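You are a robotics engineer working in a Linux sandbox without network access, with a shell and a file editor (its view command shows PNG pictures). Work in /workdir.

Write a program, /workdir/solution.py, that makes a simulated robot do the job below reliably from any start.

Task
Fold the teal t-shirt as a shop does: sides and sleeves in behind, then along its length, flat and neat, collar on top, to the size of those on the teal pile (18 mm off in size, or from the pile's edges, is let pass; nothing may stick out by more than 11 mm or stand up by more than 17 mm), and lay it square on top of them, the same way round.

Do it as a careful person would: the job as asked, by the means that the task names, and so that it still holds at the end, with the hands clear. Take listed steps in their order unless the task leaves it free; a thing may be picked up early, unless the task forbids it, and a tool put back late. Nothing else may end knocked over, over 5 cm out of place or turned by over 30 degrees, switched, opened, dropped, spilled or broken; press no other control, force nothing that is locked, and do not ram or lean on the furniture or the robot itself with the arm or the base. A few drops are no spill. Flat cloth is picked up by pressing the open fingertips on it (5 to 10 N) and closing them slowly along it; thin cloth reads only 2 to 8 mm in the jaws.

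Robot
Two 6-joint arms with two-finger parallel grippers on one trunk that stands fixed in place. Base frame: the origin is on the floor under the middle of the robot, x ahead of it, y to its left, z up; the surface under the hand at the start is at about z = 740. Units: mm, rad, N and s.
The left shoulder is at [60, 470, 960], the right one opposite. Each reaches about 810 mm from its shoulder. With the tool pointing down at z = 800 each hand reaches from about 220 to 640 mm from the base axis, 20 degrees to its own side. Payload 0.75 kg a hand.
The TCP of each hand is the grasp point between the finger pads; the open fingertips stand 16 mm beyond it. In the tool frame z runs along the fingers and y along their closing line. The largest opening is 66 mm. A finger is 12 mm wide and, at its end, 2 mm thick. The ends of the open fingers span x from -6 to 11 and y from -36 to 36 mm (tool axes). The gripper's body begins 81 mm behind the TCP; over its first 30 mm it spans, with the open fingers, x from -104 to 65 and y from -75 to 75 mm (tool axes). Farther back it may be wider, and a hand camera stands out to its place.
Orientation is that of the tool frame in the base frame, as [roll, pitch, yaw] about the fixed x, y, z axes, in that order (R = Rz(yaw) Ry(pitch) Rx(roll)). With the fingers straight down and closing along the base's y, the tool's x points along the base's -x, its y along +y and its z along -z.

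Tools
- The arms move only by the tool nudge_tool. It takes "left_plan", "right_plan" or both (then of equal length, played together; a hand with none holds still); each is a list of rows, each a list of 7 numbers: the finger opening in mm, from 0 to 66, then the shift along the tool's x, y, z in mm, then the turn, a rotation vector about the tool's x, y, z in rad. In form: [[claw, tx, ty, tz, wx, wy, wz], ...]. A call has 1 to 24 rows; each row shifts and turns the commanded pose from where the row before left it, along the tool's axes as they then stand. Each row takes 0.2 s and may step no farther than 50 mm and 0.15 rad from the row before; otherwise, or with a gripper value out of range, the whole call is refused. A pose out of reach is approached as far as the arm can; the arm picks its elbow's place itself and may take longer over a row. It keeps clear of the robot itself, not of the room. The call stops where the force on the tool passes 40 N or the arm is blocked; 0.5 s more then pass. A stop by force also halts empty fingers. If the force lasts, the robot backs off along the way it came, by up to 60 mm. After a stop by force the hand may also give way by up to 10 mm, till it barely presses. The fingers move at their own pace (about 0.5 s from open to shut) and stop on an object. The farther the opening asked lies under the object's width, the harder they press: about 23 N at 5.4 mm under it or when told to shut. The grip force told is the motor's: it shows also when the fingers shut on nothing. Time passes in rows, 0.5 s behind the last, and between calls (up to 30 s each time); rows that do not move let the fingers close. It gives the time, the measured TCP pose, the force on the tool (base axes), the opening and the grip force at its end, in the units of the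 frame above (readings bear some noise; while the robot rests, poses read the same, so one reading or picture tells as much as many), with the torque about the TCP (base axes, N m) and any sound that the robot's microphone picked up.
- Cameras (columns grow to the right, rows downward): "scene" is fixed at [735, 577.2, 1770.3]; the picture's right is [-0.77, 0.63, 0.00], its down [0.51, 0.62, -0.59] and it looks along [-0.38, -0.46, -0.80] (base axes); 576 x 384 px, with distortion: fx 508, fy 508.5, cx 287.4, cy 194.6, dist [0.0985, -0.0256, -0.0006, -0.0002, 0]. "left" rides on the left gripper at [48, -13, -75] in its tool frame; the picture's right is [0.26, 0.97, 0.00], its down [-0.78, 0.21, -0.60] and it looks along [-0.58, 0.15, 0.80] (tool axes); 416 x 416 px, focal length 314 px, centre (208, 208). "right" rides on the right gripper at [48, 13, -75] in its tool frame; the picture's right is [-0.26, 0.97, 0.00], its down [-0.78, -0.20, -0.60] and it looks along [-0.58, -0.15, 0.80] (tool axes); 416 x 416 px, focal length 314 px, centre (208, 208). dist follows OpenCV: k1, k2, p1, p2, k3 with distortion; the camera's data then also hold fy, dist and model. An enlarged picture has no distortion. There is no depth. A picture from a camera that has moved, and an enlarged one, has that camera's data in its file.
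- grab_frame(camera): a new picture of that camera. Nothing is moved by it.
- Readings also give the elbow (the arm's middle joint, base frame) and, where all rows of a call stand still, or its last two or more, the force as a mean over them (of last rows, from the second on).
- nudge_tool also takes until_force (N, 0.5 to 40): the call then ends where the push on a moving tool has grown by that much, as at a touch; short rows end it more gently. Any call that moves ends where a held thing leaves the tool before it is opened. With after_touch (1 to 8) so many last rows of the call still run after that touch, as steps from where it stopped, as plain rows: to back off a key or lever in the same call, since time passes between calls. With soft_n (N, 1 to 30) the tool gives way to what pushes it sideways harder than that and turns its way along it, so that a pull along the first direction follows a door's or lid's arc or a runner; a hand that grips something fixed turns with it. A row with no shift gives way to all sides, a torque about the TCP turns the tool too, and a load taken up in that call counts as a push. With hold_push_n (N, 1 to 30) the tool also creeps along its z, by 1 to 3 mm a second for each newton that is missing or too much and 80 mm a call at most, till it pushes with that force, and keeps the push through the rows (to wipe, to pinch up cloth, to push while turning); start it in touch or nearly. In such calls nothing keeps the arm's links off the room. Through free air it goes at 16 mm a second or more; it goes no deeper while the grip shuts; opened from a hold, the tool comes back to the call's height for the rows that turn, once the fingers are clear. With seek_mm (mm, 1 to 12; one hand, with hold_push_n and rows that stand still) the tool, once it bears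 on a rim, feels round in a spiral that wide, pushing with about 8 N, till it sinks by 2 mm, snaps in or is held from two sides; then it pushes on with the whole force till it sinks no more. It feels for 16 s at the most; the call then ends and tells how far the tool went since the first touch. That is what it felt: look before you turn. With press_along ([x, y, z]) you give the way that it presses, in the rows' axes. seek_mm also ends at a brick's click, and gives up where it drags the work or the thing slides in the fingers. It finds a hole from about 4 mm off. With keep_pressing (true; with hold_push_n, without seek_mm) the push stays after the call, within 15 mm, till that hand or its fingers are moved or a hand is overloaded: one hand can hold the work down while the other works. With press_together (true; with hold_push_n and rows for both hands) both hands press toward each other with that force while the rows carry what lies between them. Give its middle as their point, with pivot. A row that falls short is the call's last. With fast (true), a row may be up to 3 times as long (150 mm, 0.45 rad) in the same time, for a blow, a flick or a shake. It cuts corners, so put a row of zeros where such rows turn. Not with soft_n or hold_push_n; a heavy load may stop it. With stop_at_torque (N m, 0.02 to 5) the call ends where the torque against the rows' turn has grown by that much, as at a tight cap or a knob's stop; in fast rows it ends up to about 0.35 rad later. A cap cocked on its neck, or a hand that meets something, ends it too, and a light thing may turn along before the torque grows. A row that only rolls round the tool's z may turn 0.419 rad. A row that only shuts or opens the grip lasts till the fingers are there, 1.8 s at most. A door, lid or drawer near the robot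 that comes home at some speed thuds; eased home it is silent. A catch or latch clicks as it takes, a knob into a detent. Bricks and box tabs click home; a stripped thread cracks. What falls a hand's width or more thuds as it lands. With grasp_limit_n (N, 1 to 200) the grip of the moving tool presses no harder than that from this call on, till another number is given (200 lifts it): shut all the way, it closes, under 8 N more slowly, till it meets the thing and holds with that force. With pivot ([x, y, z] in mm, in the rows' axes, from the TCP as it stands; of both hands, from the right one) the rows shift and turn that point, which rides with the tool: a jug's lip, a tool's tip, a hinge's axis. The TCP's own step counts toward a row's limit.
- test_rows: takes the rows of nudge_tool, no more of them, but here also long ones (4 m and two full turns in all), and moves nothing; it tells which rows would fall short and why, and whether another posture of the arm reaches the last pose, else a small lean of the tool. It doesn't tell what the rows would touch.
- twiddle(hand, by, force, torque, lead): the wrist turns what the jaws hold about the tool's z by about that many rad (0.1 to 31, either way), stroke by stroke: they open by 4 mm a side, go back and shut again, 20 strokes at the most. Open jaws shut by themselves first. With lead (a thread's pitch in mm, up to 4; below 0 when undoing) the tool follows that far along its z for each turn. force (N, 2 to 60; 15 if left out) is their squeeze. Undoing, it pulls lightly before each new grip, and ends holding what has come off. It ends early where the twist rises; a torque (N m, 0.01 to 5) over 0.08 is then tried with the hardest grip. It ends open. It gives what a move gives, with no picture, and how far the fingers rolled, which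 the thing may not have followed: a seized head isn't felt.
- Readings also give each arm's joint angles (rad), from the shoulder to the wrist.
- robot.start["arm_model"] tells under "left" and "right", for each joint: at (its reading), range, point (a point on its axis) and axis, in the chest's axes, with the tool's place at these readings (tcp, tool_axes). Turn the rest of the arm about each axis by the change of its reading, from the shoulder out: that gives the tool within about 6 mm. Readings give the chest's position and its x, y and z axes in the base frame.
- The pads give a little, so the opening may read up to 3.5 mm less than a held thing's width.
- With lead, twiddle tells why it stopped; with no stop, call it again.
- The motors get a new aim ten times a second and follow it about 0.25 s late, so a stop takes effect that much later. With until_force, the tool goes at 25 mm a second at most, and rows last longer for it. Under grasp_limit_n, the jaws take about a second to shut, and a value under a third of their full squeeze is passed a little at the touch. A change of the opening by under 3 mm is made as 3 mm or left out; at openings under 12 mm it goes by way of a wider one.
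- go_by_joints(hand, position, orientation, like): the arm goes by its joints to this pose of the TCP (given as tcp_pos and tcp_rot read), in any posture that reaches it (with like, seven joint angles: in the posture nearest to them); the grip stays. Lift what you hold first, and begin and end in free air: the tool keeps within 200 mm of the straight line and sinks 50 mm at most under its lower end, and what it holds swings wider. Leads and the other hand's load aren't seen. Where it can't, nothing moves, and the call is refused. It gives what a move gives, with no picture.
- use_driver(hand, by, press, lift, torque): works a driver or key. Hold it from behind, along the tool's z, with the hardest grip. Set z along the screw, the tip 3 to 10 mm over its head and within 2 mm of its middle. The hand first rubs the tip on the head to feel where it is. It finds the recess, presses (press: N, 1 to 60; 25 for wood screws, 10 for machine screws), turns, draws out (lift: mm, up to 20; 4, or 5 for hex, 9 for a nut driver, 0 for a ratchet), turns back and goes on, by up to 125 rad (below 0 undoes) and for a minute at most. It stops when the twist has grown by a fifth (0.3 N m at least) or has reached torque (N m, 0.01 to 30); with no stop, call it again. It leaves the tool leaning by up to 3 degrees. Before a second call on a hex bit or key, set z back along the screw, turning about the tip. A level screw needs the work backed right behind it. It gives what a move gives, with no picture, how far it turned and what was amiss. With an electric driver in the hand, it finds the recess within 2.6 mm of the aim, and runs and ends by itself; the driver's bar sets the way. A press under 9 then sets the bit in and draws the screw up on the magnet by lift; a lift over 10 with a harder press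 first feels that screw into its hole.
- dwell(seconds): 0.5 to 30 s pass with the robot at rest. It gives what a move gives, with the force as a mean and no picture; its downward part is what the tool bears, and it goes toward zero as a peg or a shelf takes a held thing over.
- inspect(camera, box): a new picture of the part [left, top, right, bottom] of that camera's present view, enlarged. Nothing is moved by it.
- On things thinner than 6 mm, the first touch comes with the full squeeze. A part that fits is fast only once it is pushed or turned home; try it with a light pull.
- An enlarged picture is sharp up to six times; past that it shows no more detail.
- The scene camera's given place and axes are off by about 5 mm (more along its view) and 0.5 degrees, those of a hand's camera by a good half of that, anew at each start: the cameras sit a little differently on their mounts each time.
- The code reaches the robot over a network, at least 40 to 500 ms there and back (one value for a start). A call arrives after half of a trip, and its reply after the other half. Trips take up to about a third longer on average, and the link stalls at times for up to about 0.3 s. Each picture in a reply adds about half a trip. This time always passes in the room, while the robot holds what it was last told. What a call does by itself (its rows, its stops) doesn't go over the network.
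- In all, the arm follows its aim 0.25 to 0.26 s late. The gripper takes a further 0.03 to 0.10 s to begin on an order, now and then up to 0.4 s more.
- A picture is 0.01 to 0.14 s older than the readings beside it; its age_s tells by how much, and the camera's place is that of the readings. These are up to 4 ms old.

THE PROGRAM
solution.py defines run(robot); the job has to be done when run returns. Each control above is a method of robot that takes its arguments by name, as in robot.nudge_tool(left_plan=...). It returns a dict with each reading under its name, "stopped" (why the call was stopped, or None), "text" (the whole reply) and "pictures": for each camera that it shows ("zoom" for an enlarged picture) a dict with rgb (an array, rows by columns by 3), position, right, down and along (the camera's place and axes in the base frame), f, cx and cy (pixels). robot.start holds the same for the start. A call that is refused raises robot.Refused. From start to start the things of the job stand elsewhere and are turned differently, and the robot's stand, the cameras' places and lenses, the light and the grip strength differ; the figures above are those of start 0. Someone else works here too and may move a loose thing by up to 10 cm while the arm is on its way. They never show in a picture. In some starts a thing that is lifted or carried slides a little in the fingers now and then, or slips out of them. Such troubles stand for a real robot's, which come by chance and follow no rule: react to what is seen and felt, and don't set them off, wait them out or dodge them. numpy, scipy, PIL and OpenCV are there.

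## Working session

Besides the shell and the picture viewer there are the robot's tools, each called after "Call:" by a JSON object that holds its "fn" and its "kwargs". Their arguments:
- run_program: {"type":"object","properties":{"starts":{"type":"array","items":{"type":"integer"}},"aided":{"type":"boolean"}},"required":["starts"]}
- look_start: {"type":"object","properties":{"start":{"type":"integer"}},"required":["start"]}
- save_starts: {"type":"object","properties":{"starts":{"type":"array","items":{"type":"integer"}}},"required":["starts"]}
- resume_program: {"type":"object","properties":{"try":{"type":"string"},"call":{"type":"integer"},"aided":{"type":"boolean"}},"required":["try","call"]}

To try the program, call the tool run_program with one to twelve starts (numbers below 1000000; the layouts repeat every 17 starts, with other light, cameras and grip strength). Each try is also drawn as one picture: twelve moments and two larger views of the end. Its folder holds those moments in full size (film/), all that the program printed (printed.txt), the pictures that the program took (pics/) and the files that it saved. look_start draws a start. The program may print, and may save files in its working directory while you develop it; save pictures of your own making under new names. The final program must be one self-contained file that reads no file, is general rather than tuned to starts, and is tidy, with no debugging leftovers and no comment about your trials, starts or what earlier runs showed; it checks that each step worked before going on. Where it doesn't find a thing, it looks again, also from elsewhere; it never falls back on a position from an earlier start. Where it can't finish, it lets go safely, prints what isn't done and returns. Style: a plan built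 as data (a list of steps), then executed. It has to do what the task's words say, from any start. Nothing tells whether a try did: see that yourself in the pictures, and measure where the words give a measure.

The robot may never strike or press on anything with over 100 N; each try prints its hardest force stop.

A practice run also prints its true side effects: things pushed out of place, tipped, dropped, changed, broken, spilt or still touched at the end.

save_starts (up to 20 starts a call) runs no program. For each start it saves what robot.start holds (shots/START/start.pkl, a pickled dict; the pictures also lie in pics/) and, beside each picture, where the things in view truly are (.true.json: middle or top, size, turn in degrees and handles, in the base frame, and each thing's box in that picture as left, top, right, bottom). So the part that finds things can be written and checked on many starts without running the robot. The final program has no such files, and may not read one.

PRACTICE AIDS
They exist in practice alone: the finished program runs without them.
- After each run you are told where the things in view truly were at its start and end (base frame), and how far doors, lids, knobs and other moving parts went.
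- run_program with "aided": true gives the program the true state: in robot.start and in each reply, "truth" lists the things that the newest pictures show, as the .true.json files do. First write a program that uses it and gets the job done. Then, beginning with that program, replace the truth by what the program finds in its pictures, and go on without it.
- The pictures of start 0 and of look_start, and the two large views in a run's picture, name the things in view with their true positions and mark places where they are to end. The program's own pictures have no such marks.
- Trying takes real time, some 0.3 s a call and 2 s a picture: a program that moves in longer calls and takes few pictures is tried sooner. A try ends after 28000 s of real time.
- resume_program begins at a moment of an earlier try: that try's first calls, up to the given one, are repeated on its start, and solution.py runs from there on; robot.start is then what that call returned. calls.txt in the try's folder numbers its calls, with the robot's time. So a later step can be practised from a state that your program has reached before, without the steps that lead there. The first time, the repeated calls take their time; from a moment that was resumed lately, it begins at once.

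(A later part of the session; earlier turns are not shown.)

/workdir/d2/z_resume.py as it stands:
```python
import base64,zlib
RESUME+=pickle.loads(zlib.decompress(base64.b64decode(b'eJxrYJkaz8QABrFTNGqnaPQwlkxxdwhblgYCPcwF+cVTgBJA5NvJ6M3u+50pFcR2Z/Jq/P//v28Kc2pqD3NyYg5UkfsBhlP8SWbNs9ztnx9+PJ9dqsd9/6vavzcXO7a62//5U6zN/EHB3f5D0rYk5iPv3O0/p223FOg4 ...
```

```bash
cd /workdir; ls; ls d2; cat b.sh; wc -l d2/*.py; cat d2/a_kin.py
```

```text
__pycache__
b.sh
d2
dev
g.py
gaps.py
ld.py
mk.sh
mock.py
mont.py
pics
r.py
runs
shots
solution.py
start0
a_kin.py
b_arms.py
c_view.py
d_shape.py
dev.py
e10.py
e11.py
e5.py
e6.py
e7.py
e8.py
e9.py
f_help.py
g_pile.py
z_resume.py
#!/bin/bash
cd /workdir; ./mk.sh d2/a_kin.py d2/c_view.py d2/b_arms.py d2/d_shape.py d2/dev.py d2/z_resume.py d2/f_help.py "$@"
  152 d2/a_kin.py
  103 d2/b_arms.py
  195 d2/c_view.py
   18 d2/d_shape.py
   52 d2/dev.py
  127 d2/e10.py
   99 d2/e11.py
   43 d2/e5.py
   50 d2/e6.py
   31 d2/e7.py
  103 d2/e8.py
  123 d2/e9.py
   67 d2/f_help.py
   38 d2/g_pile.py
    2 d2/z_resume.py
 1203 total
import numpy as np
import cv2
from scipy import ndimage, optimize
from scipy.spatial.transform import Rotation

HANDS = ('left', 'right')
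UP = np.array([0., 0., 1.])
TABLE = 740.
SHOULDER = {'left': np.array([60., 470., 960.]), 'right': np.array([60., -470., 960.])}
UPPER_ARM, FOREARM, WRIST, BEND = 305.85, 300., 199.7, 0.196
LIMITS = np.array([[-2.95, 2.95], [-1.7, 1.21], [0.55, 3.], [-2.3, 2.3], [0.15, 2.1], [-2.9, 2.9]])
FINGERTIP, OPEN = 16., 66.
CAMERA = {'left': (np.array([48., -13., -75.]), np.array([[.26, .97, 0.], [-.78, .21, -.6], [-.58, .15, .8]]).T),
          'right': (np.array([48., 13., -75.]), np.array([[-.26, .97, 0.], [-.78, -.2, -.6], [-.58, -.15, .8]]).T)}


def unit(v):
    v = np.asarray(v, float)
    return v / max(np.linalg.norm(v), 1e-9)


def way(angle):
    return np.array([np.cos(angle), np.sin(angle)])


def angle_of(v):
    return float(np.arctan2(v[1], v[0]))


def across(v):
    return np.array([-v[1], v[0]])


def wrap(angle):
    return (angle + np.pi) % (2 * np.pi) - np.pi


def turn(vector):
    return Rotation.from_rotvec(vector).as_matrix()


def at(xy, height):
    return np.array([xy[0], xy[1], TABLE + height])


def azimuth(hand, p):
    return angle_of(np.asarray(p[:2]) - SHOULDER[hand][:2])


def pose(p, lean=(0., 0.), yaw=0.):
    """A tool pose as six numbers: its place, the way its fingers lean from straight down, and its yaw."""
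    return np.array([*p, *lean, yaw], float)


def axes(q):
    return turn([q[4], -q[3], 0.]) @ turn([0., 0., q[5]]) @ np.diag([-1., 1., -1.])


def pose_of(hand, p, rot):
    z = rot[:, 2]
    lean = unit(z[:2]) * np.arccos(np.clip(-z[2], -1, 1))
    y = turn([lean[1], -lean[0], 0.]).T @ rot[:, 1]
    ahead = azimuth(hand, p - WRIST * z)
    return pose(p, lean, ahead + wrap(angle_of(y) - np.pi / 2 - ahead))


def joints(hand, q):
    """The arm's joint angles at a pose, or None beyond its reach."""
    rot = axes(q)
    w = q[:3] - rot[:, 2] * WRIST - SHOULDER[hand]
    d = np.linalg.norm(w)
    if not 60 < d < UPPER_ARM + FOREARM - 0.5:
        return None
    rise = np.arctan2(w[2], np.hypot(w[0], w[1]))
    upper = rise + np.arccos((UPPER_ARM ** 2 + d * d - FOREARM ** 2) / (2 * UPPER_ARM * d))
    fore = rise - np.arccos((FOREARM ** 2 + d * d - UPPER_ARM ** 2) / (2 * FOREARM * d))
    m = (turn([0., 0., angle_of(w)]) @ turn([0., -fore, 0.])).T @ rot @ np.array([[0, 0, -1.], [0, 1, 0], [1, 0, 0]])
    wrist = np.arctan2(m[1, 0], -m[2, 0]), np.arccos(np.clip(m[0, 0], -1, 1)), np.arctan2(m[0, 1], m[0, 2])
    return np.array([angle_of(w), np.pi / 2 - upper - BEND, upper + BEND - fore, *wrist])


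def tool_at(shoulder, j):
    """The TCP's place and axes at these joint angles; takes one posture or many."""
    base, upper, fore = j[..., 0], j[..., 1] + BEND, j[..., 1] + j[..., 2] - np.pi / 2
    out = UPPER_ARM * np.sin(upper) + FOREARM * np.cos(fore)
    wrist = np.stack([out * np.cos(base), out * np.sin(base), UPPER_ARM * np.cos(upper) - FOREARM * np.sin(fore)], -1)
    rot = (Rotation.from_euler('ZY', np.stack([base, fore], -1)) * Rotation.from_euler('XYX', j[..., 3:])).as_matrix()
    rot = rot @ np.array([[0, 0, 1.], [0, 1, 0], [-1, 0, 0]])
    return shoulder + wrist + WRIST * rot[..., 2], rot


def shifted(hand, q, offsets):
    """The pose that the tool has if the joints stand off by these angles."""
    j = joints(hand, q)
    if j is None:
        return q
    moved = pose_of(hand, *tool_at(SHOULDER[hand], j + offsets))
    moved[5] = q[5] + wrap(moved[5] - q[5])
    return moved


def reaches(hand, q):
    j = joints(hand, q)
    return j is not None and np.minimum(j - LIMITS[:, 0], LIMITS[:, 1] - j).min() > 0


def within_reach(hand, q):
    """The pose, leaning outward as far as the arm needs to get there."""
    outward = way(azimuth(hand, q))
    for extra in np.arange(0., 2.2, 0.02):
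        leaning = pose(q[:3], q[3:5] + extra * outward, q[5])
        if reaches(hand, leaning):
            return leaning
    return q


def fingers_at(hand, xy, height, yaw, lean=(0., 0.)):
    """The pose with the fingertips at this place, leaning outward as far as the arm needs."""
    outward = way(azimuth(hand, xy))
    for extra in np.arange(0., 2.2, 0.02):
        q = pose(at(xy, height), lean + extra * outward, yaw)
        q[:3] -= FINGERTIP * axes(q)[:, 2]
        if reaches(hand, q):
            break
    return q


def looking(hand, eye, target, down):
    """The pose that puts a hand's camera at eye, looking at target, with the picture's bottom toward down."""
    along = unit(np.asarray(target, float) - eye)
    down = np.append(down, 0.)
    down = unit(down - along * (down @ along))
    u, _, v = np.linalg.svd(CAMERA[hand][1])
    rot = np.column_stack([np.cross(down, along), down, along]) @ (u @ v).T
    return pose_of(hand, np.asarray(eye, float) - rot @ CAMERA[hand][0], rot)


def pinch_pose(hand, xy, line, height=0., yaw_near=None, lean_along=None):
    """Fingertips level at xy, closing across line, leaning along it as little as reach allows."""
    ahead = azimuth(hand, xy)
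    near = ahead if yaw_near is None else yaw_near
    yaws = sorted((ahead + wrap(angle_of(line) + k * np.pi - ahead) for k in (0, 1)), key=lambda a: abs(a - near))
    for tilt in np.arange(0., 0.9, 0.05):
        for yaw in yaws:
            for lean in (tilt, -tilt) if tilt < 0.56 else (tilt,):
                q = pose(at(xy, height), way(yaw) * lean, yaw)
                q[:3] -= FINGERTIP * axes(q)[:, 2]
                if reaches(hand, q + pose([0, 0, 60])) and reaches(hand, q + pose([0, 0, -15])):
                    return q
    return None
```

```bash
cd /workdir; cat d2/b_arms.py; cat d2/c_view.py
```

```text
class Trouble(Exception):
    """A step did not have its effect."""


def twist(a, b):
    return 20 * Rotation.from_matrix(axes(a).T @ axes(a + (b - a) / 20)).magnitude()


def apart(a, b):
    return np.linalg.norm((a - b)[:3]) + 200 * Rotation.from_matrix(axes(a).T @ axes(b)).magnitude()


class Arms:
    """Moves the hands along true poses in the base frame, and looks through their cameras."""

    def __init__(self, robot):
        self.robot, self.reading, self.calibration = robot, robot.start, Calibration()
        self.command = {h: self.read(h) for h in HANDS}
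        self.gap = {h: OPEN if self.reading[h + '_finger_gap'] > 15 else 0. for h in HANDS}

    def read(self, hand):
        rot = Rotation.from_euler('xyz', self.reading[hand + '_tcp_rot']).as_matrix()
        return pose_of(hand, np.array(self.reading[hand + '_tcp_pos'], float), rot)

    def where(self, hand):
        return shifted(hand, self.read(hand), self.calibration.offsets(hand))

    def aim(self, hand, rise=0.):
        return shifted(hand, self.command[hand], self.calibration.offsets(hand)) + pose([0, 0, rise])

    def command_for(self, hand, q):
        return shifted(hand, within_reach(hand, q), -self.calibration.offsets(hand))

    def holds(self, hand):
        return self.gap[hand] == 0 and self.reading[hand + '_finger_gap'] > 0.5

    def view(self, hand):
        view = View(hand, self.robot.grab_frame(camera=hand)['pictures'][hand], self.read(hand))
        self.calibration.correct([view])
        lag = (self.read(hand) - self.command[hand])[:3]
        self.command[hand][:3] += lag - np.clip(lag, -10, 10)
        keep_view(view)  # DEV
        return view

    def play(self, tracks, **options):
        """Plays equally long lists of (commanded pose, gap), one for each hand named."""
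        count, done, short = len(next(iter(tracks.values()))), 0, 0
        while done < count:
            size, plans = min(24, count - done), {}
            for hand, track in tracks.items():
                before, rows = self.command[hand], []
                for q, gap in track[done:done + size]:
                    rot = axes(before)
                    rows.append([float(v) for v in (gap, *(rot.T @ (q - before)[:3]),
                                                    *Rotation.from_matrix(rot.T @ axes(q)).as_rotvec())])
                    before = q
                plans[hand + '_plan'] = rows
            self.reading = self.robot.nudge_tool(**plans, **options)
            off = [max(apart(self.read(h), track[done + k][0]) for h, track in tracks.items()) for k in range(size)]
            last = size - 1 if off[-1] < 60 else int(np.argmin(off))
            for hand, track in tracks.items():
                self.command[hand], self.gap[hand] = track[done + last][0].copy(), track[done + last][1]
            note_move(self, tracks, off[-1])  # DEV
            short += off[-1] >= 60
            if self.reading['stopped'] or short > 2:
                self.command.update({h: self.read(h) for h in tracks})
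                raise Trouble(self.reading['stopped'] or 'a hand fell short of its aim')
            done += last + 1

    def move(self, step=45., gaps=None, rest=0, **paths):
        """Takes the hands together through lists of poses; the fingers go to gaps as they set off."""
        gaps = {h: (gaps or {}).get(h, self.gap[h]) for h in paths}
        paths = {h: [self.aim(h)] + list(np.atleast_2d(p)) for h, p in paths.items()}
        tracks = {h: [(self.command[h], gaps[h])] for h in paths}
        for leg in range(len(next(iter(paths.values()))) - 1):
            ends = {h: (p[leg], p[leg + 1]) for h, p in paths.items()}
            count = 1 + int(max(max(np.linalg.norm((b - a)[:3]) / step, twist(a, b) / 0.125) for a, b in ends.values()))
            for k in range(1, count + 1):
                pairs = {h: (tracks[h][-1][0], self.command_for(h, a + (b - a) * k / count)) for h, (a, b) in ends.items()}
                parts = 1 + int(max(max(np.linalg.norm((b - a)[:3]) / 49, twist(a, b) / 0.142) for a, b in pairs.values()))
                for hand, (a, b) in pairs.items():
                    tracks[hand] += [(a + (b - a) * i / parts, gaps[hand]) for i in range(1, parts + 1)]
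        self.play({h: track[1:] + track[-1:] * rest for h, track in tracks.items()})

    def settle(self, **goals):
        """Makes up for what the soft joints leave between the hands and their goals."""
        self.move(**{h: self.aim(h) + pose(np.clip((q - self.where(h))[:3], -20, 20)) for h, q in goals.items()})

    def pinch(self, width, push=7., **poses):
        """Presses the open fingertips on the cloth under the poses and closes them along it."""
        self.move(gaps=dict.fromkeys(poses, width), **{h: [q + pose([0, 0, 75]), q + pose([0, 0, 16])] for h, q in poses.items()})
        goals = {h: self.command[h] + (q - self.where(h)) * [1, 1, 1, 0, 0, 0] + pose([0, 0, 3]) for h, q in poses.items()}
        down = unit(sum(axes(goal).T @ -UP for goal in goals.values()))
        try:
            self.play({h: [(goal, width * share) for share in (1, 1, 1, 0.7, 0.35, 0)] for h, goal in goals.items()},
                      hold_push_n=push, press_along=[float(v) for v in down])
        except Trouble:
            log('   RECLOSE')  # DEV
            self.play({h: [(self.command[h] - pose([0, 0, 10]), 0.)] * 3 for h in goals})
        for hand in poses:
            self.command[hand][2] = self.read(hand)[2] - 10
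            log('   pinch miss', (self.where(hand) - poses[hand]).round(2))  # DEV

CELL = 2.
CORNER = np.array([100., -900.])
MAP_SHAPE = (420, 760)
FINGER_OUTLINES = ([(0, 95), (126, 92), (126, 156), (0, 382)], [(308, 141), (416, 204), (416, 416), (328, 416), (285, 190)])
TABLE_TINT = np.array([0.35, -0.4])


def place_of(cells):
    return CORNER + CELL * np.asarray(cells, float)


def cell_of(xy):
    return (np.asarray(xy, float) - CORNER) / CELL


MAP = place_of(np.moveaxis(np.indices(MAP_SHAPE), 0, -1)).astype(np.float32)


def disc(radius):
    size = 2 * int(round(radius / CELL)) + 1
    return cv2.getStructuringElement(cv2.MORPH_ELLIPSE, (size, size))


def grown(mask, radius):
    return cv2.dilate(mask.astype(np.uint8), disc(radius)) > 0


def shrunk(mask, radius):
    return cv2.erode(mask.astype(np.uint8), disc(radius), borderValue=0) > 0


def blurred(image, sigma, mask=None):
    if mask is None:
        return cv2.GaussianBlur(image.astype(np.float32), (0, 0), sigma)
    return blurred(image * mask, sigma) / (blurred(mask, sigma) + 1e-4)


class View:
    """A picture of a hand's camera, with its colours as red and blue against green, and its light."""

    def __init__(self, hand, picture, q):
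        self.hand, self.joints, self.read_tcp = hand, joints(hand, q), q[:3]
        self.eye = np.array(picture['position'], float)
        self.rot = np.column_stack([picture[k] for k in ('right', 'down', 'along')]).astype(float)
        self.mount = axes(q).T @ (self.eye - q[:3]), axes(q).T @ self.rot
        self.focal, self.centre = float(picture['f']), np.array([picture['cx'], picture['cy']], float) - 0.5
        self.rgb = np.asarray(picture['rgb'])  # DEV
        clear = np.ones(picture['rgb'].shape[:2], np.uint8)
        for outline in FINGER_OUTLINES:
            cv2.fillPoly(clear, [np.array(outline, np.int32)], 0)
        self.clear = clear if hand == 'left' else clear[:, ::-1].copy()
        logs = np.log(blurred(np.asarray(picture['rgb']), 0.7) + 4)
        self.colours = np.dstack([logs[..., 0] - logs[..., 1], logs[..., 2] - logs[..., 1], logs[..., 1]])
        brown = (self.clear > 0) & (np.abs(self.colours[..., :2] - TABLE_TINT).max(2) < 0.17) & (logs[..., 1] > 3.9)
        if brown.mean() > 0.08:
            self.colours[..., :2] -= (np.median(self.colours[brown, :2], axis=0) - TABLE_TINT).astype(np.float32)

    def pixels(self, xy, height=0.):
        d = (xy - self.eye[:2]).astype(np.float32) @ self.rot[:2].astype(np.float32)
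        d += ((TABLE + height - self.eye[2]) * self.rot[2]).astype(np.float32)
        return np.where(d[..., 2:] > 1, d[..., :2] / np.maximum(d[..., 2:], 1) * self.focal + self.centre, -9).astype(np.float32)

    def rays(self, xy):
        pixels = self.pixels(xy)
        return np.column_stack([(pixels - self.centre) / self.focal, np.ones(len(pixels))])

    def from_above(self, height=0.):
        """Red, blue and light as maps of the plane at that height, and where the maps are filled."""
        pixels = self.pixels(MAP, height)
        colours = cv2.remap(self.colours, pixels, None, cv2.INTER_LINEAR, borderMode=cv2.BORDER_REPLICATE)
        steep = np.linalg.norm(MAP - self.eye[:2].astype(np.float32), axis=2) < 1.5 * (self.eye[2] - TABLE - height)
        return (*cv2.split(colours), (cv2.remap(self.clear, pixels, None, cv2.INTER_NEAREST) > 0) & steep)


def is_table(red, blue):
    return (np.abs(red - TABLE_TINT[0]) < 0.13) & (np.abs(blue - TABLE_TINT[1]) < 0.2)


def is_card(red, blue, light):
    return (red < -0.05) & (blue > -0.06) & (light > 4.2)


def is_teal(red, blue):
    return (red < 0.05) & (blue < -0.1 - 0.4 * np.maximum(red + 0.15, 0)) & (blue > -0.6)


def marks_of(view):
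    """Scratches on the table and creases in flat card as a map, and the cells where they stand out."""
    red, blue, light, seen = view.from_above()
    fine = light - 3.2 - cv2.medianBlur(np.clip(light * 100 - 320, 0, 255).astype(np.uint8), 11).astype(np.float32) / 100
    marks = np.zeros(MAP_SHAPE, np.float32)
    for flat, sign in ((is_table(red, blue), 1), (is_card(red, blue, light), -1)):
        flat = shrunk(grown(flat & seen, 4), 12)
        if flat.sum() > 500:
            relief = (fine - blurred(fine, 5, flat)) * sign
            marks += np.clip(relief / (1.48 * np.median(np.abs(relief[flat]))) - 1, 0, 7) * flat
    strength = cv2.cornerMinEigenVal(marks, 5)
    cells = np.argwhere((strength == cv2.dilate(strength, disc(14))) & (strength > 0.15))
    return marks, cells[np.argsort(-strength[tuple(cells.T)])[:50]], seen


def matches(a, b, reach, half=12):
    """Pairs of places on the maps of two views that show the same marks."""
    span, found = half + int(reach / CELL), []
    wide_a, wide_b = np.pad(a[0], span), np.pad(b[0], span)
    for i, j in a[1][b[2][tuple(a[1].T)]]:
        patch = wide_a[i + span - half:i + span + half + 1, j + span - half:j + span + half + 1]
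        window = wide_b[i:i + 2 * span + 1, j:j + 2 * span + 1]
        energy = cv2.boxFilter(window ** 2, -1, patch.shape, normalize=False)[half:-half, half:-half]
        score = cv2.matchTemplate(window, patch, cv2.TM_CCORR) / np.sqrt((energy + 20) * ((patch ** 2).sum() + 20))
        u, v = np.unravel_index(score.argmax(), score.shape)
        if score[u, v] > 0.5 and 0 < min(u, v) and max(u, v) < len(score) - 1:
            peak = [(s[0] - s[2]) / (2 * (s[0] - 2 * s[1] + s[2]) - 1e-9) for s in (score[u - 1:u + 2, v], score[u, v - 1:v + 2])]
            found.append([i, j, i + u + peak[0] + half - span, j + v + peak[1] + half - span])
    found = np.array(found, np.float32).reshape(-1, 2, 2)
    if len(found) >= 5:
        fit, good = cv2.estimateAffine2D(found[:, 0].copy(), found[:, 1].copy(), ransacReprojThreshold=2.2)
        if fit is not None and good.sum() >= 5 and np.abs(fit[:, :2] - np.eye(2)).max() < 0.25:
            return place_of(found[good[:, 0] > 0])
    return found[:0]


class Calibration:
    """Each arm's joint offsets and camera mount, found from marks that several views have in common."""
    SPREAD = np.array([*np.radians([1., .6, .6, 3., 2., 2., .3, .3, .3]), 2., 2., 2.])

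    def __init__(self):
        self.values = np.zeros((2, 12))

    def offsets(self, hand):
        return (self.values[HANDS.index(hand)] * self.SPREAD)[:6]

    def cameras(self, views, values):
        own = values[[HANDS.index(v.hand) for v in views]] * self.SPREAD
        tcp, rot = tool_at(np.array([SHOULDER[v.hand] for v in views]), np.array([v.joints for v in views]) + own[:, :6])
        eye = tcp + np.einsum('nij,nj->ni', rot, np.array([v.mount[0] for v in views]) + own[:, 9:])
        return tcp, eye, rot @ turn(own[:, 6:9]) @ np.array([v.mount[1] for v in views])

    def correct(self, views):
        for view, _, eye, rot in zip(views, *self.cameras(views, self.values)):
            view.eye, view.rot = eye, rot

    def fit(self, views, reach):
        """Refines the values and returns, for each hand, how many marks agree with them."""
        marks, owners, rays = [marks_of(v) for v in views], [], []
        for a in range(len(views)):
            for b in range(a):
                found = matches(marks[a], marks[b], reach)
                owners += [(a, b)] * len(found)
                rays += list(zip(views[a].rays(found[:, 0]), views[b].rays(found[:, 1])))
        if not owners:
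            return dict.fromkeys(HANDS, 0)
        owners, rays, read = np.array(owners), np.array(rays), np.array([v.read_tcp for v in views])

        def misfit(values, loose):
            tcp, eye, rot = self.cameras(views, values.reshape(2, 12))
            ray, eye = np.einsum('nkij,nkj->nki', rot[owners], rays), eye[owners]
            hit = eye[..., :2] + ray[..., :2] * (TABLE + 0.5 - eye[..., 2:]) / ray[..., 2:]
            gap = hit[:, 0] - hit[:, 1]
            gap = gap / np.sqrt(1 + np.linalg.norm(gap, axis=1, keepdims=True) / loose) / loose ** 0.5
            return np.concatenate([gap.ravel(), values, (tcp - read).ravel() / 15])

        for loose in (6., 1.):
            result = optimize.least_squares(misfit, self.values.ravel(), args=(loose,), loss='soft_l1', max_nfev=12)
            self.values = result.x.reshape(2, 12)
        self.correct(views)
        agree = np.linalg.norm(result.fun[:2 * len(owners)].reshape(-1, 2), axis=1) < 1.3
        log('  calib', len(owners), agree.sum(), np.degrees(self.offsets('left')).round(1), np.degrees(self.offsets('right')).round(1))  # DEV
        return {h: int(np.isin(owners[agree], [k for k, v in enumerate(views) if v.hand == h]).any(1).sum()) for h in HANDS}


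class Map:
    """What several views show of the plane at one height, each place taken from the steepest view."""

    def __init__(self, views, height=0.):
        self.red, self.blue, self.light, weights = (np.zeros(MAP_SHAPE, np.float32) for _ in range(4))
        for view in views:
            red, blue, light, seen = view.from_above(height)
            off = np.linalg.norm(MAP - view.eye[:2].astype(np.float32), axis=2)
            weight = seen / (off + 0.35 * (view.eye[2] - TABLE))
            better = weight > weights
            for ours, new in ((self.red, red), (self.blue, blue), (self.light, light), (weights, weight)):
                ours[better] = new[better]
        self.seen = weights > 0
        self.teal = grown(shrunk(self.seen & is_teal(self.red, self.blue) & (self.light < 5.45), 4), 4)
        self.cloth = ndimage.binary_fill_holes(shrunk(grown(self.teal, 6), 6))

    def pieces(self, least=6000.):
        """The masks of the separate pieces of cloth, the largest first."""
        count, labels, stats, _ = cv2.connectedComponentsWithStats(self.cloth.astype(np.uint8))
        order = sorted(range(1, count), key=lambda k: -stats[k, 4])
        pieces = [labels == k for k in order if stats[k, 4] * CELL ** 2 > least]
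        return [piece for piece in pieces if np.median(self.red[piece]) < -0.12]
```

```bash
cd /workdir; cat d2/d_shape.py; cat d2/dev.py; cat d2/f_help.py
```

```text
def outline_of(mask):
    contours = cv2.findContours(mask.astype(np.uint8), cv2.RETR_EXTERNAL, cv2.CHAIN_APPROX_NONE)[0]
    return place_of(max(contours, key=len)[:, 0, ::-1])


def middle_of(mask):
    return MAP[mask].mean(0).astype(float)


def tip_of(mask, toward):
    """Where the cloth reaches farthest that way, and the way that it points there."""
    outline = outline_of(mask)
    reach = outline @ toward
    tip = outline[reach > reach.max() - 3].mean(0)
    near = MAP[mask & (np.linalg.norm(MAP - tip.astype(np.float32), axis=2) < 45)]
    return tip, unit(tip - near.mean(0))


import pickle, time
def log(*a):
    with open('log.txt','a') as f: print(*a,file=f)
CENTRES=[(481,137),(368,-62),(354,35),(353,-45),(352,-45),(439,-117),(393,-25),(523,88),(456,96),(423,118),(534,77),(432,64),(552,118),(475,42),(473,42),(490,-160),(544,92)]
BOX=[(433,480),(333,380),(333,480),(333,380),(333,380),(383,330),(383,330),(433,530),(433,430),(433,480),(433,530),(433,480),(433,480),(383,430),(383,430),(433,280),(433,480)]
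def layout(t): return int(np.argmin(np.linalg.norm(np.array(CENTRES)-t['centre'][:2],axis=1)))
MEM={}; RESUME=[]
def restore(a):
    r=a.robot.start
    if r['time_s']<1: return False
    st=min(RESUME,key=lambda e:np.abs(np.array(e['pos'])-[r[h+'_tcp_pos'] for h in HANDS]).sum()+abs(e['t']-r['time_s']))
    log('RESTORE',st['t'],r['time_s'],st['pos'],[r[h+'_tcp_pos'] for h in HANDS])
    a.calibration.values=np.array(st['cal']); MEM.update(st['mem'])
    if st.get('cmd'): a.command={h:np.array(v) for h,v in st['cmd'].items()}; a.gap=dict(st['gap'])
    return True
def note_move(s,tracks,off):
    r=s.reading
    with open('states.pkl','ab') as f: pickle.dump(dict(t=r['time_s'],pos=[list(r[h+'_tcp_pos']) for h in HANDS],cal=s.calibration.values.tolist(),cmd={h:v.tolist() for h,v in s.command.items()},gap=dict(s.gap),mem=MEM),f)
    log(' t',r['time_s'],r['stopped'] or '','SHORT' if off>=60 else '',*[f"| {h[0]} {s.where(h)[:3].round(0)} {s.where(h)[3:].round(2)} err {(s.read(h)-s.command[h])[:3].round(0)} F {r[h+'_ft_force']} gap {r[h+'_finger_gap']}" for h in tracks])
KEPT=[]
def keep_view(v):
    KEPT.append({k:x for k,x in v.__dict__.items() if k not in ('colours','clear')})
    with open('views.pkl','ab') as f: pickle.dump(KEPT[-1],f)
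    log('  view',len(KEPT)-1,v.hand)
def shirt_of(r):
    for t in r.get('truth') or []:
        if t['name']=='teal t-shirt': return t
def tell(robot,cams=('scene','left','right')):
    for c in cams:
        t=shirt_of(robot.grab_frame(camera=c))
        if t:
            log('  TRUTH',{k:t[k] for k in t if k not in ('name','box','handles')}); return t
def slabs(robot,cams=('right',)):
    for c in cams:
        for t in robot.grab_frame(camera=c).get('truth') or []:
            if t['name']=='folded teal t-shirt': log('  SLAB',{k:t[k] for k in t if k not in ('name','box','handles')})
def draw(views,name=None,height=0.,pts=(),polys=(),box=None,zoom=1):
    out=np.zeros(MAP_SHAPE+(3,),'u1'); W=np.zeros(MAP_SHAPE)
    for v in views:
        seen=v.from_above(height)[3]; w=seen/(np.linalg.norm(MAP-v.eye[:2],axis=2)+0.35*(v.eye[2]-TABLE))
        im=cv2.remap(np.ascontiguousarray(v.rgb),v.pixels(MAP,height),None,cv2.INTER_LINEAR); b=w>W; out[b]=im[b]; W[b]=w[b]
    out=cv2.resize(out,None,fx=zoom,fy=zoom,interpolation=cv2.INTER_CUBIC)
    c=lambda p:tuple(int(round((t+.5)*zoom-.5)) for t in cell_of(p[:2])[::-1])
    for x in range(200,900,100):
        for y in range(-800,600,100): cv2.circle(out,c((x,y)),1 if y and x!=400 else 2,(255,255,0),-1)
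    for k,p in enumerate(pts): cv2.circle(out,c(p),3,[(255,0,0),(255,0,255),(0,0,255),(255,255,255)][k%4],1)
    for k,P in enumerate(polys): cv2.polylines(out,[np.array([c(p) for p in P],'i4')],True,[(255,0,0),(255,0,255),(0,0,255)][k%3],1)
    if box is not None:
        (i0,j0),(i1,j1)=(np.clip(cell_of(b),0,None).astype(int)*zoom for b in (box[:2],box[2:])); out=out[i0:i1,j0:j1]
    out=np.ascontiguousarray(out[::-1,::-1])
    if name: cv2.imwrite(name,out[...,::-1])
    return out
OVER=[((340,215,1260),(340,100),1.57),((450,215,1230),(610,100),1.57)]
SURVEY=[((300,250,1250),(450,200),-2.4),((330,300,1150),(480,250),0),((450,250,1050),(500,300),0),((330,520,1200),(480,560),0),
        ((400,500,1250),(450,520),1.7),((330,330,1250),(480,200),1.57)]+OVER
SIDE={'left':1,'right':-1}; OTHER={'left':'right','right':'left'}
def look(hand,eye,target,down=1.57):
    return looking(hand,np.array(eye,float),at(target,0),way(down*SIDE[hand]))
def sweep(a,poses,dy=0):
    views=[]
    for eye,target,down in poses:
        a.move(gaps=dict(left=OPEN,right=OPEN),**{h:look(h,np.array(eye)*[1,s,1]+[0,dy,0],np.array(target)*[1,s]+[0,dy],down) for h,s in SIDE.items()})
        views+=[a.view(h) for h in HANDS]
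    return views
def survey(a):
    views=sweep(a,SURVEY)
    for reach in (70,16): log(a.calibration.fit(views,reach))
    return views
def hp(hand,p,yaw=None,tilt=0.4):
    az=azimuth(hand,p); return pose(p,way(az)*tilt,az if yaw is None else yaw)
def path(*ps): return {h:[p[h] for p in ps] for h in ps[0]}
def grip(hand,xy,ridge,yaw_near=None,height=0.):
    for off in (0,.25,-.25,.5,-.5,.8,-.8,1.2,-1.2):
        q=pinch_pose(hand,xy,way(angle_of(ridge)+off),height,yaw_near=yaw_near)
        if q is not None: break
    log('TAKE',hand,xy.round(),ridge.round(2),off)
    if q is None: raise Trouble('out of reach')
    return q
def leaning(hand,xy,yaw,lean,height=0.):
    q=pose(at(xy,height),way(yaw)*lean,yaw); q[:3]-=FINGERTIP*axes(q)[:,2]; log('TAKE',hand,xy.round(),yaw,lean); return q
def grab(a,hand,xy,ridge,width=44.,yaw_near=None):
    a.pinch(width,**{hand:grip(hand,xy,ridge,yaw_near)})
    if not a.holds(hand): log('EMPTY')
    return xy
def take(a,hand,tip,out,depth,width=44.): return grab(a,hand,tip-out*depth,out,width)
def shirt_in(views,near):
    m=Map(views); return min(m.pieces(),key=lambda p:np.linalg.norm(MAP[p]-near,axis=1).min())
def corners(robot):
    t=tell(robot,('scene','left','right')); return [np.array(c[:2]) for c in t['own_corners']+[t['neck']]]
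BX=np.array([170,-340,770,340])
def overview(a,name,robot,order=1,dy=0):
    views=sweep(a,OVER[::order],dy); c=corners(robot); draw(views,name,zoom=2,box=BX+[0,dy,0,dy],pts=c); return views,c
def release(a,hands=HANDS,gap=44.,shift=None):
    sh={h:pose([*(shift or {}).get(h,(0,0)),0]) for h in hands}
    a.play({h:[(a.command_for(h,a.aim(h)+sh[h]*k/3),gap*k/3) for k in (1,2,3,3)] for h in hands})
    a.move(**{h:[a.aim(h,40),a.aim(h,125)] for h in hands})
def rect(mask):
    c,size,ang=cv2.minAreaRect(outline_of(mask).astype('f4')); u=way(np.radians(ang))
    if size[0]<size[1]: u=across(u)
    return np.array(c),u,max(size),min(size)
def pile_of(views):
    m=Map(views,36.); p=min(m.pieces(),key=lambda p:middle_of(p)[1]); c,u,l,w=rect(p); pr=p&~m.teal
    if pr.any() and (middle_of(pr)-c)@u>0: u=-u
    log('PILE',c.round(),u.round(2),l,w); return c,u
def side_line(mask,O,u,s,lo,hi):
    P=outline_of(mask)-O; pu,pv=P@u,P@across(u)*s
    U=np.arange(lo,hi,8.); E=np.array([pv[np.abs(pu-x)<4].max() if (np.abs(pu-x)<4).any() else np.nan for x in U]); k=~np.isnan(E)
    return U[k],E[k]*s
def frame_of(mask):
    c=middle_of(mask); u=np.array([1.,0.])
    for _ in range(3):
        O=c+u*np.percentile((MAP[mask]-c)@u,1)
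        F=[np.polyfit(*side_line(mask,O,u,s,70,270),1) for s in (1,-1)]; f=(F[0]+F[1])/2
        c=O+u*170+across(u)*np.polyval(f,170); u=way(angle_of(u)+np.arctan(f[0]))
    return c-u*170,u,np.polyval(F[0]-F[1],170)
def ends_on(mask,p,d):
    P=MAP[mask]-p; t=(P@d)[np.abs(P@across(d))<6]; return p+d*np.percentile(t,0.3),p+d*np.percentile(t,99.7)
def above(hand,xy,z=1270.):
    d=way(azimuth(hand,xy)); return looking(hand,np.array([*xy,z]),at(xy+d*165,0),-d)
```

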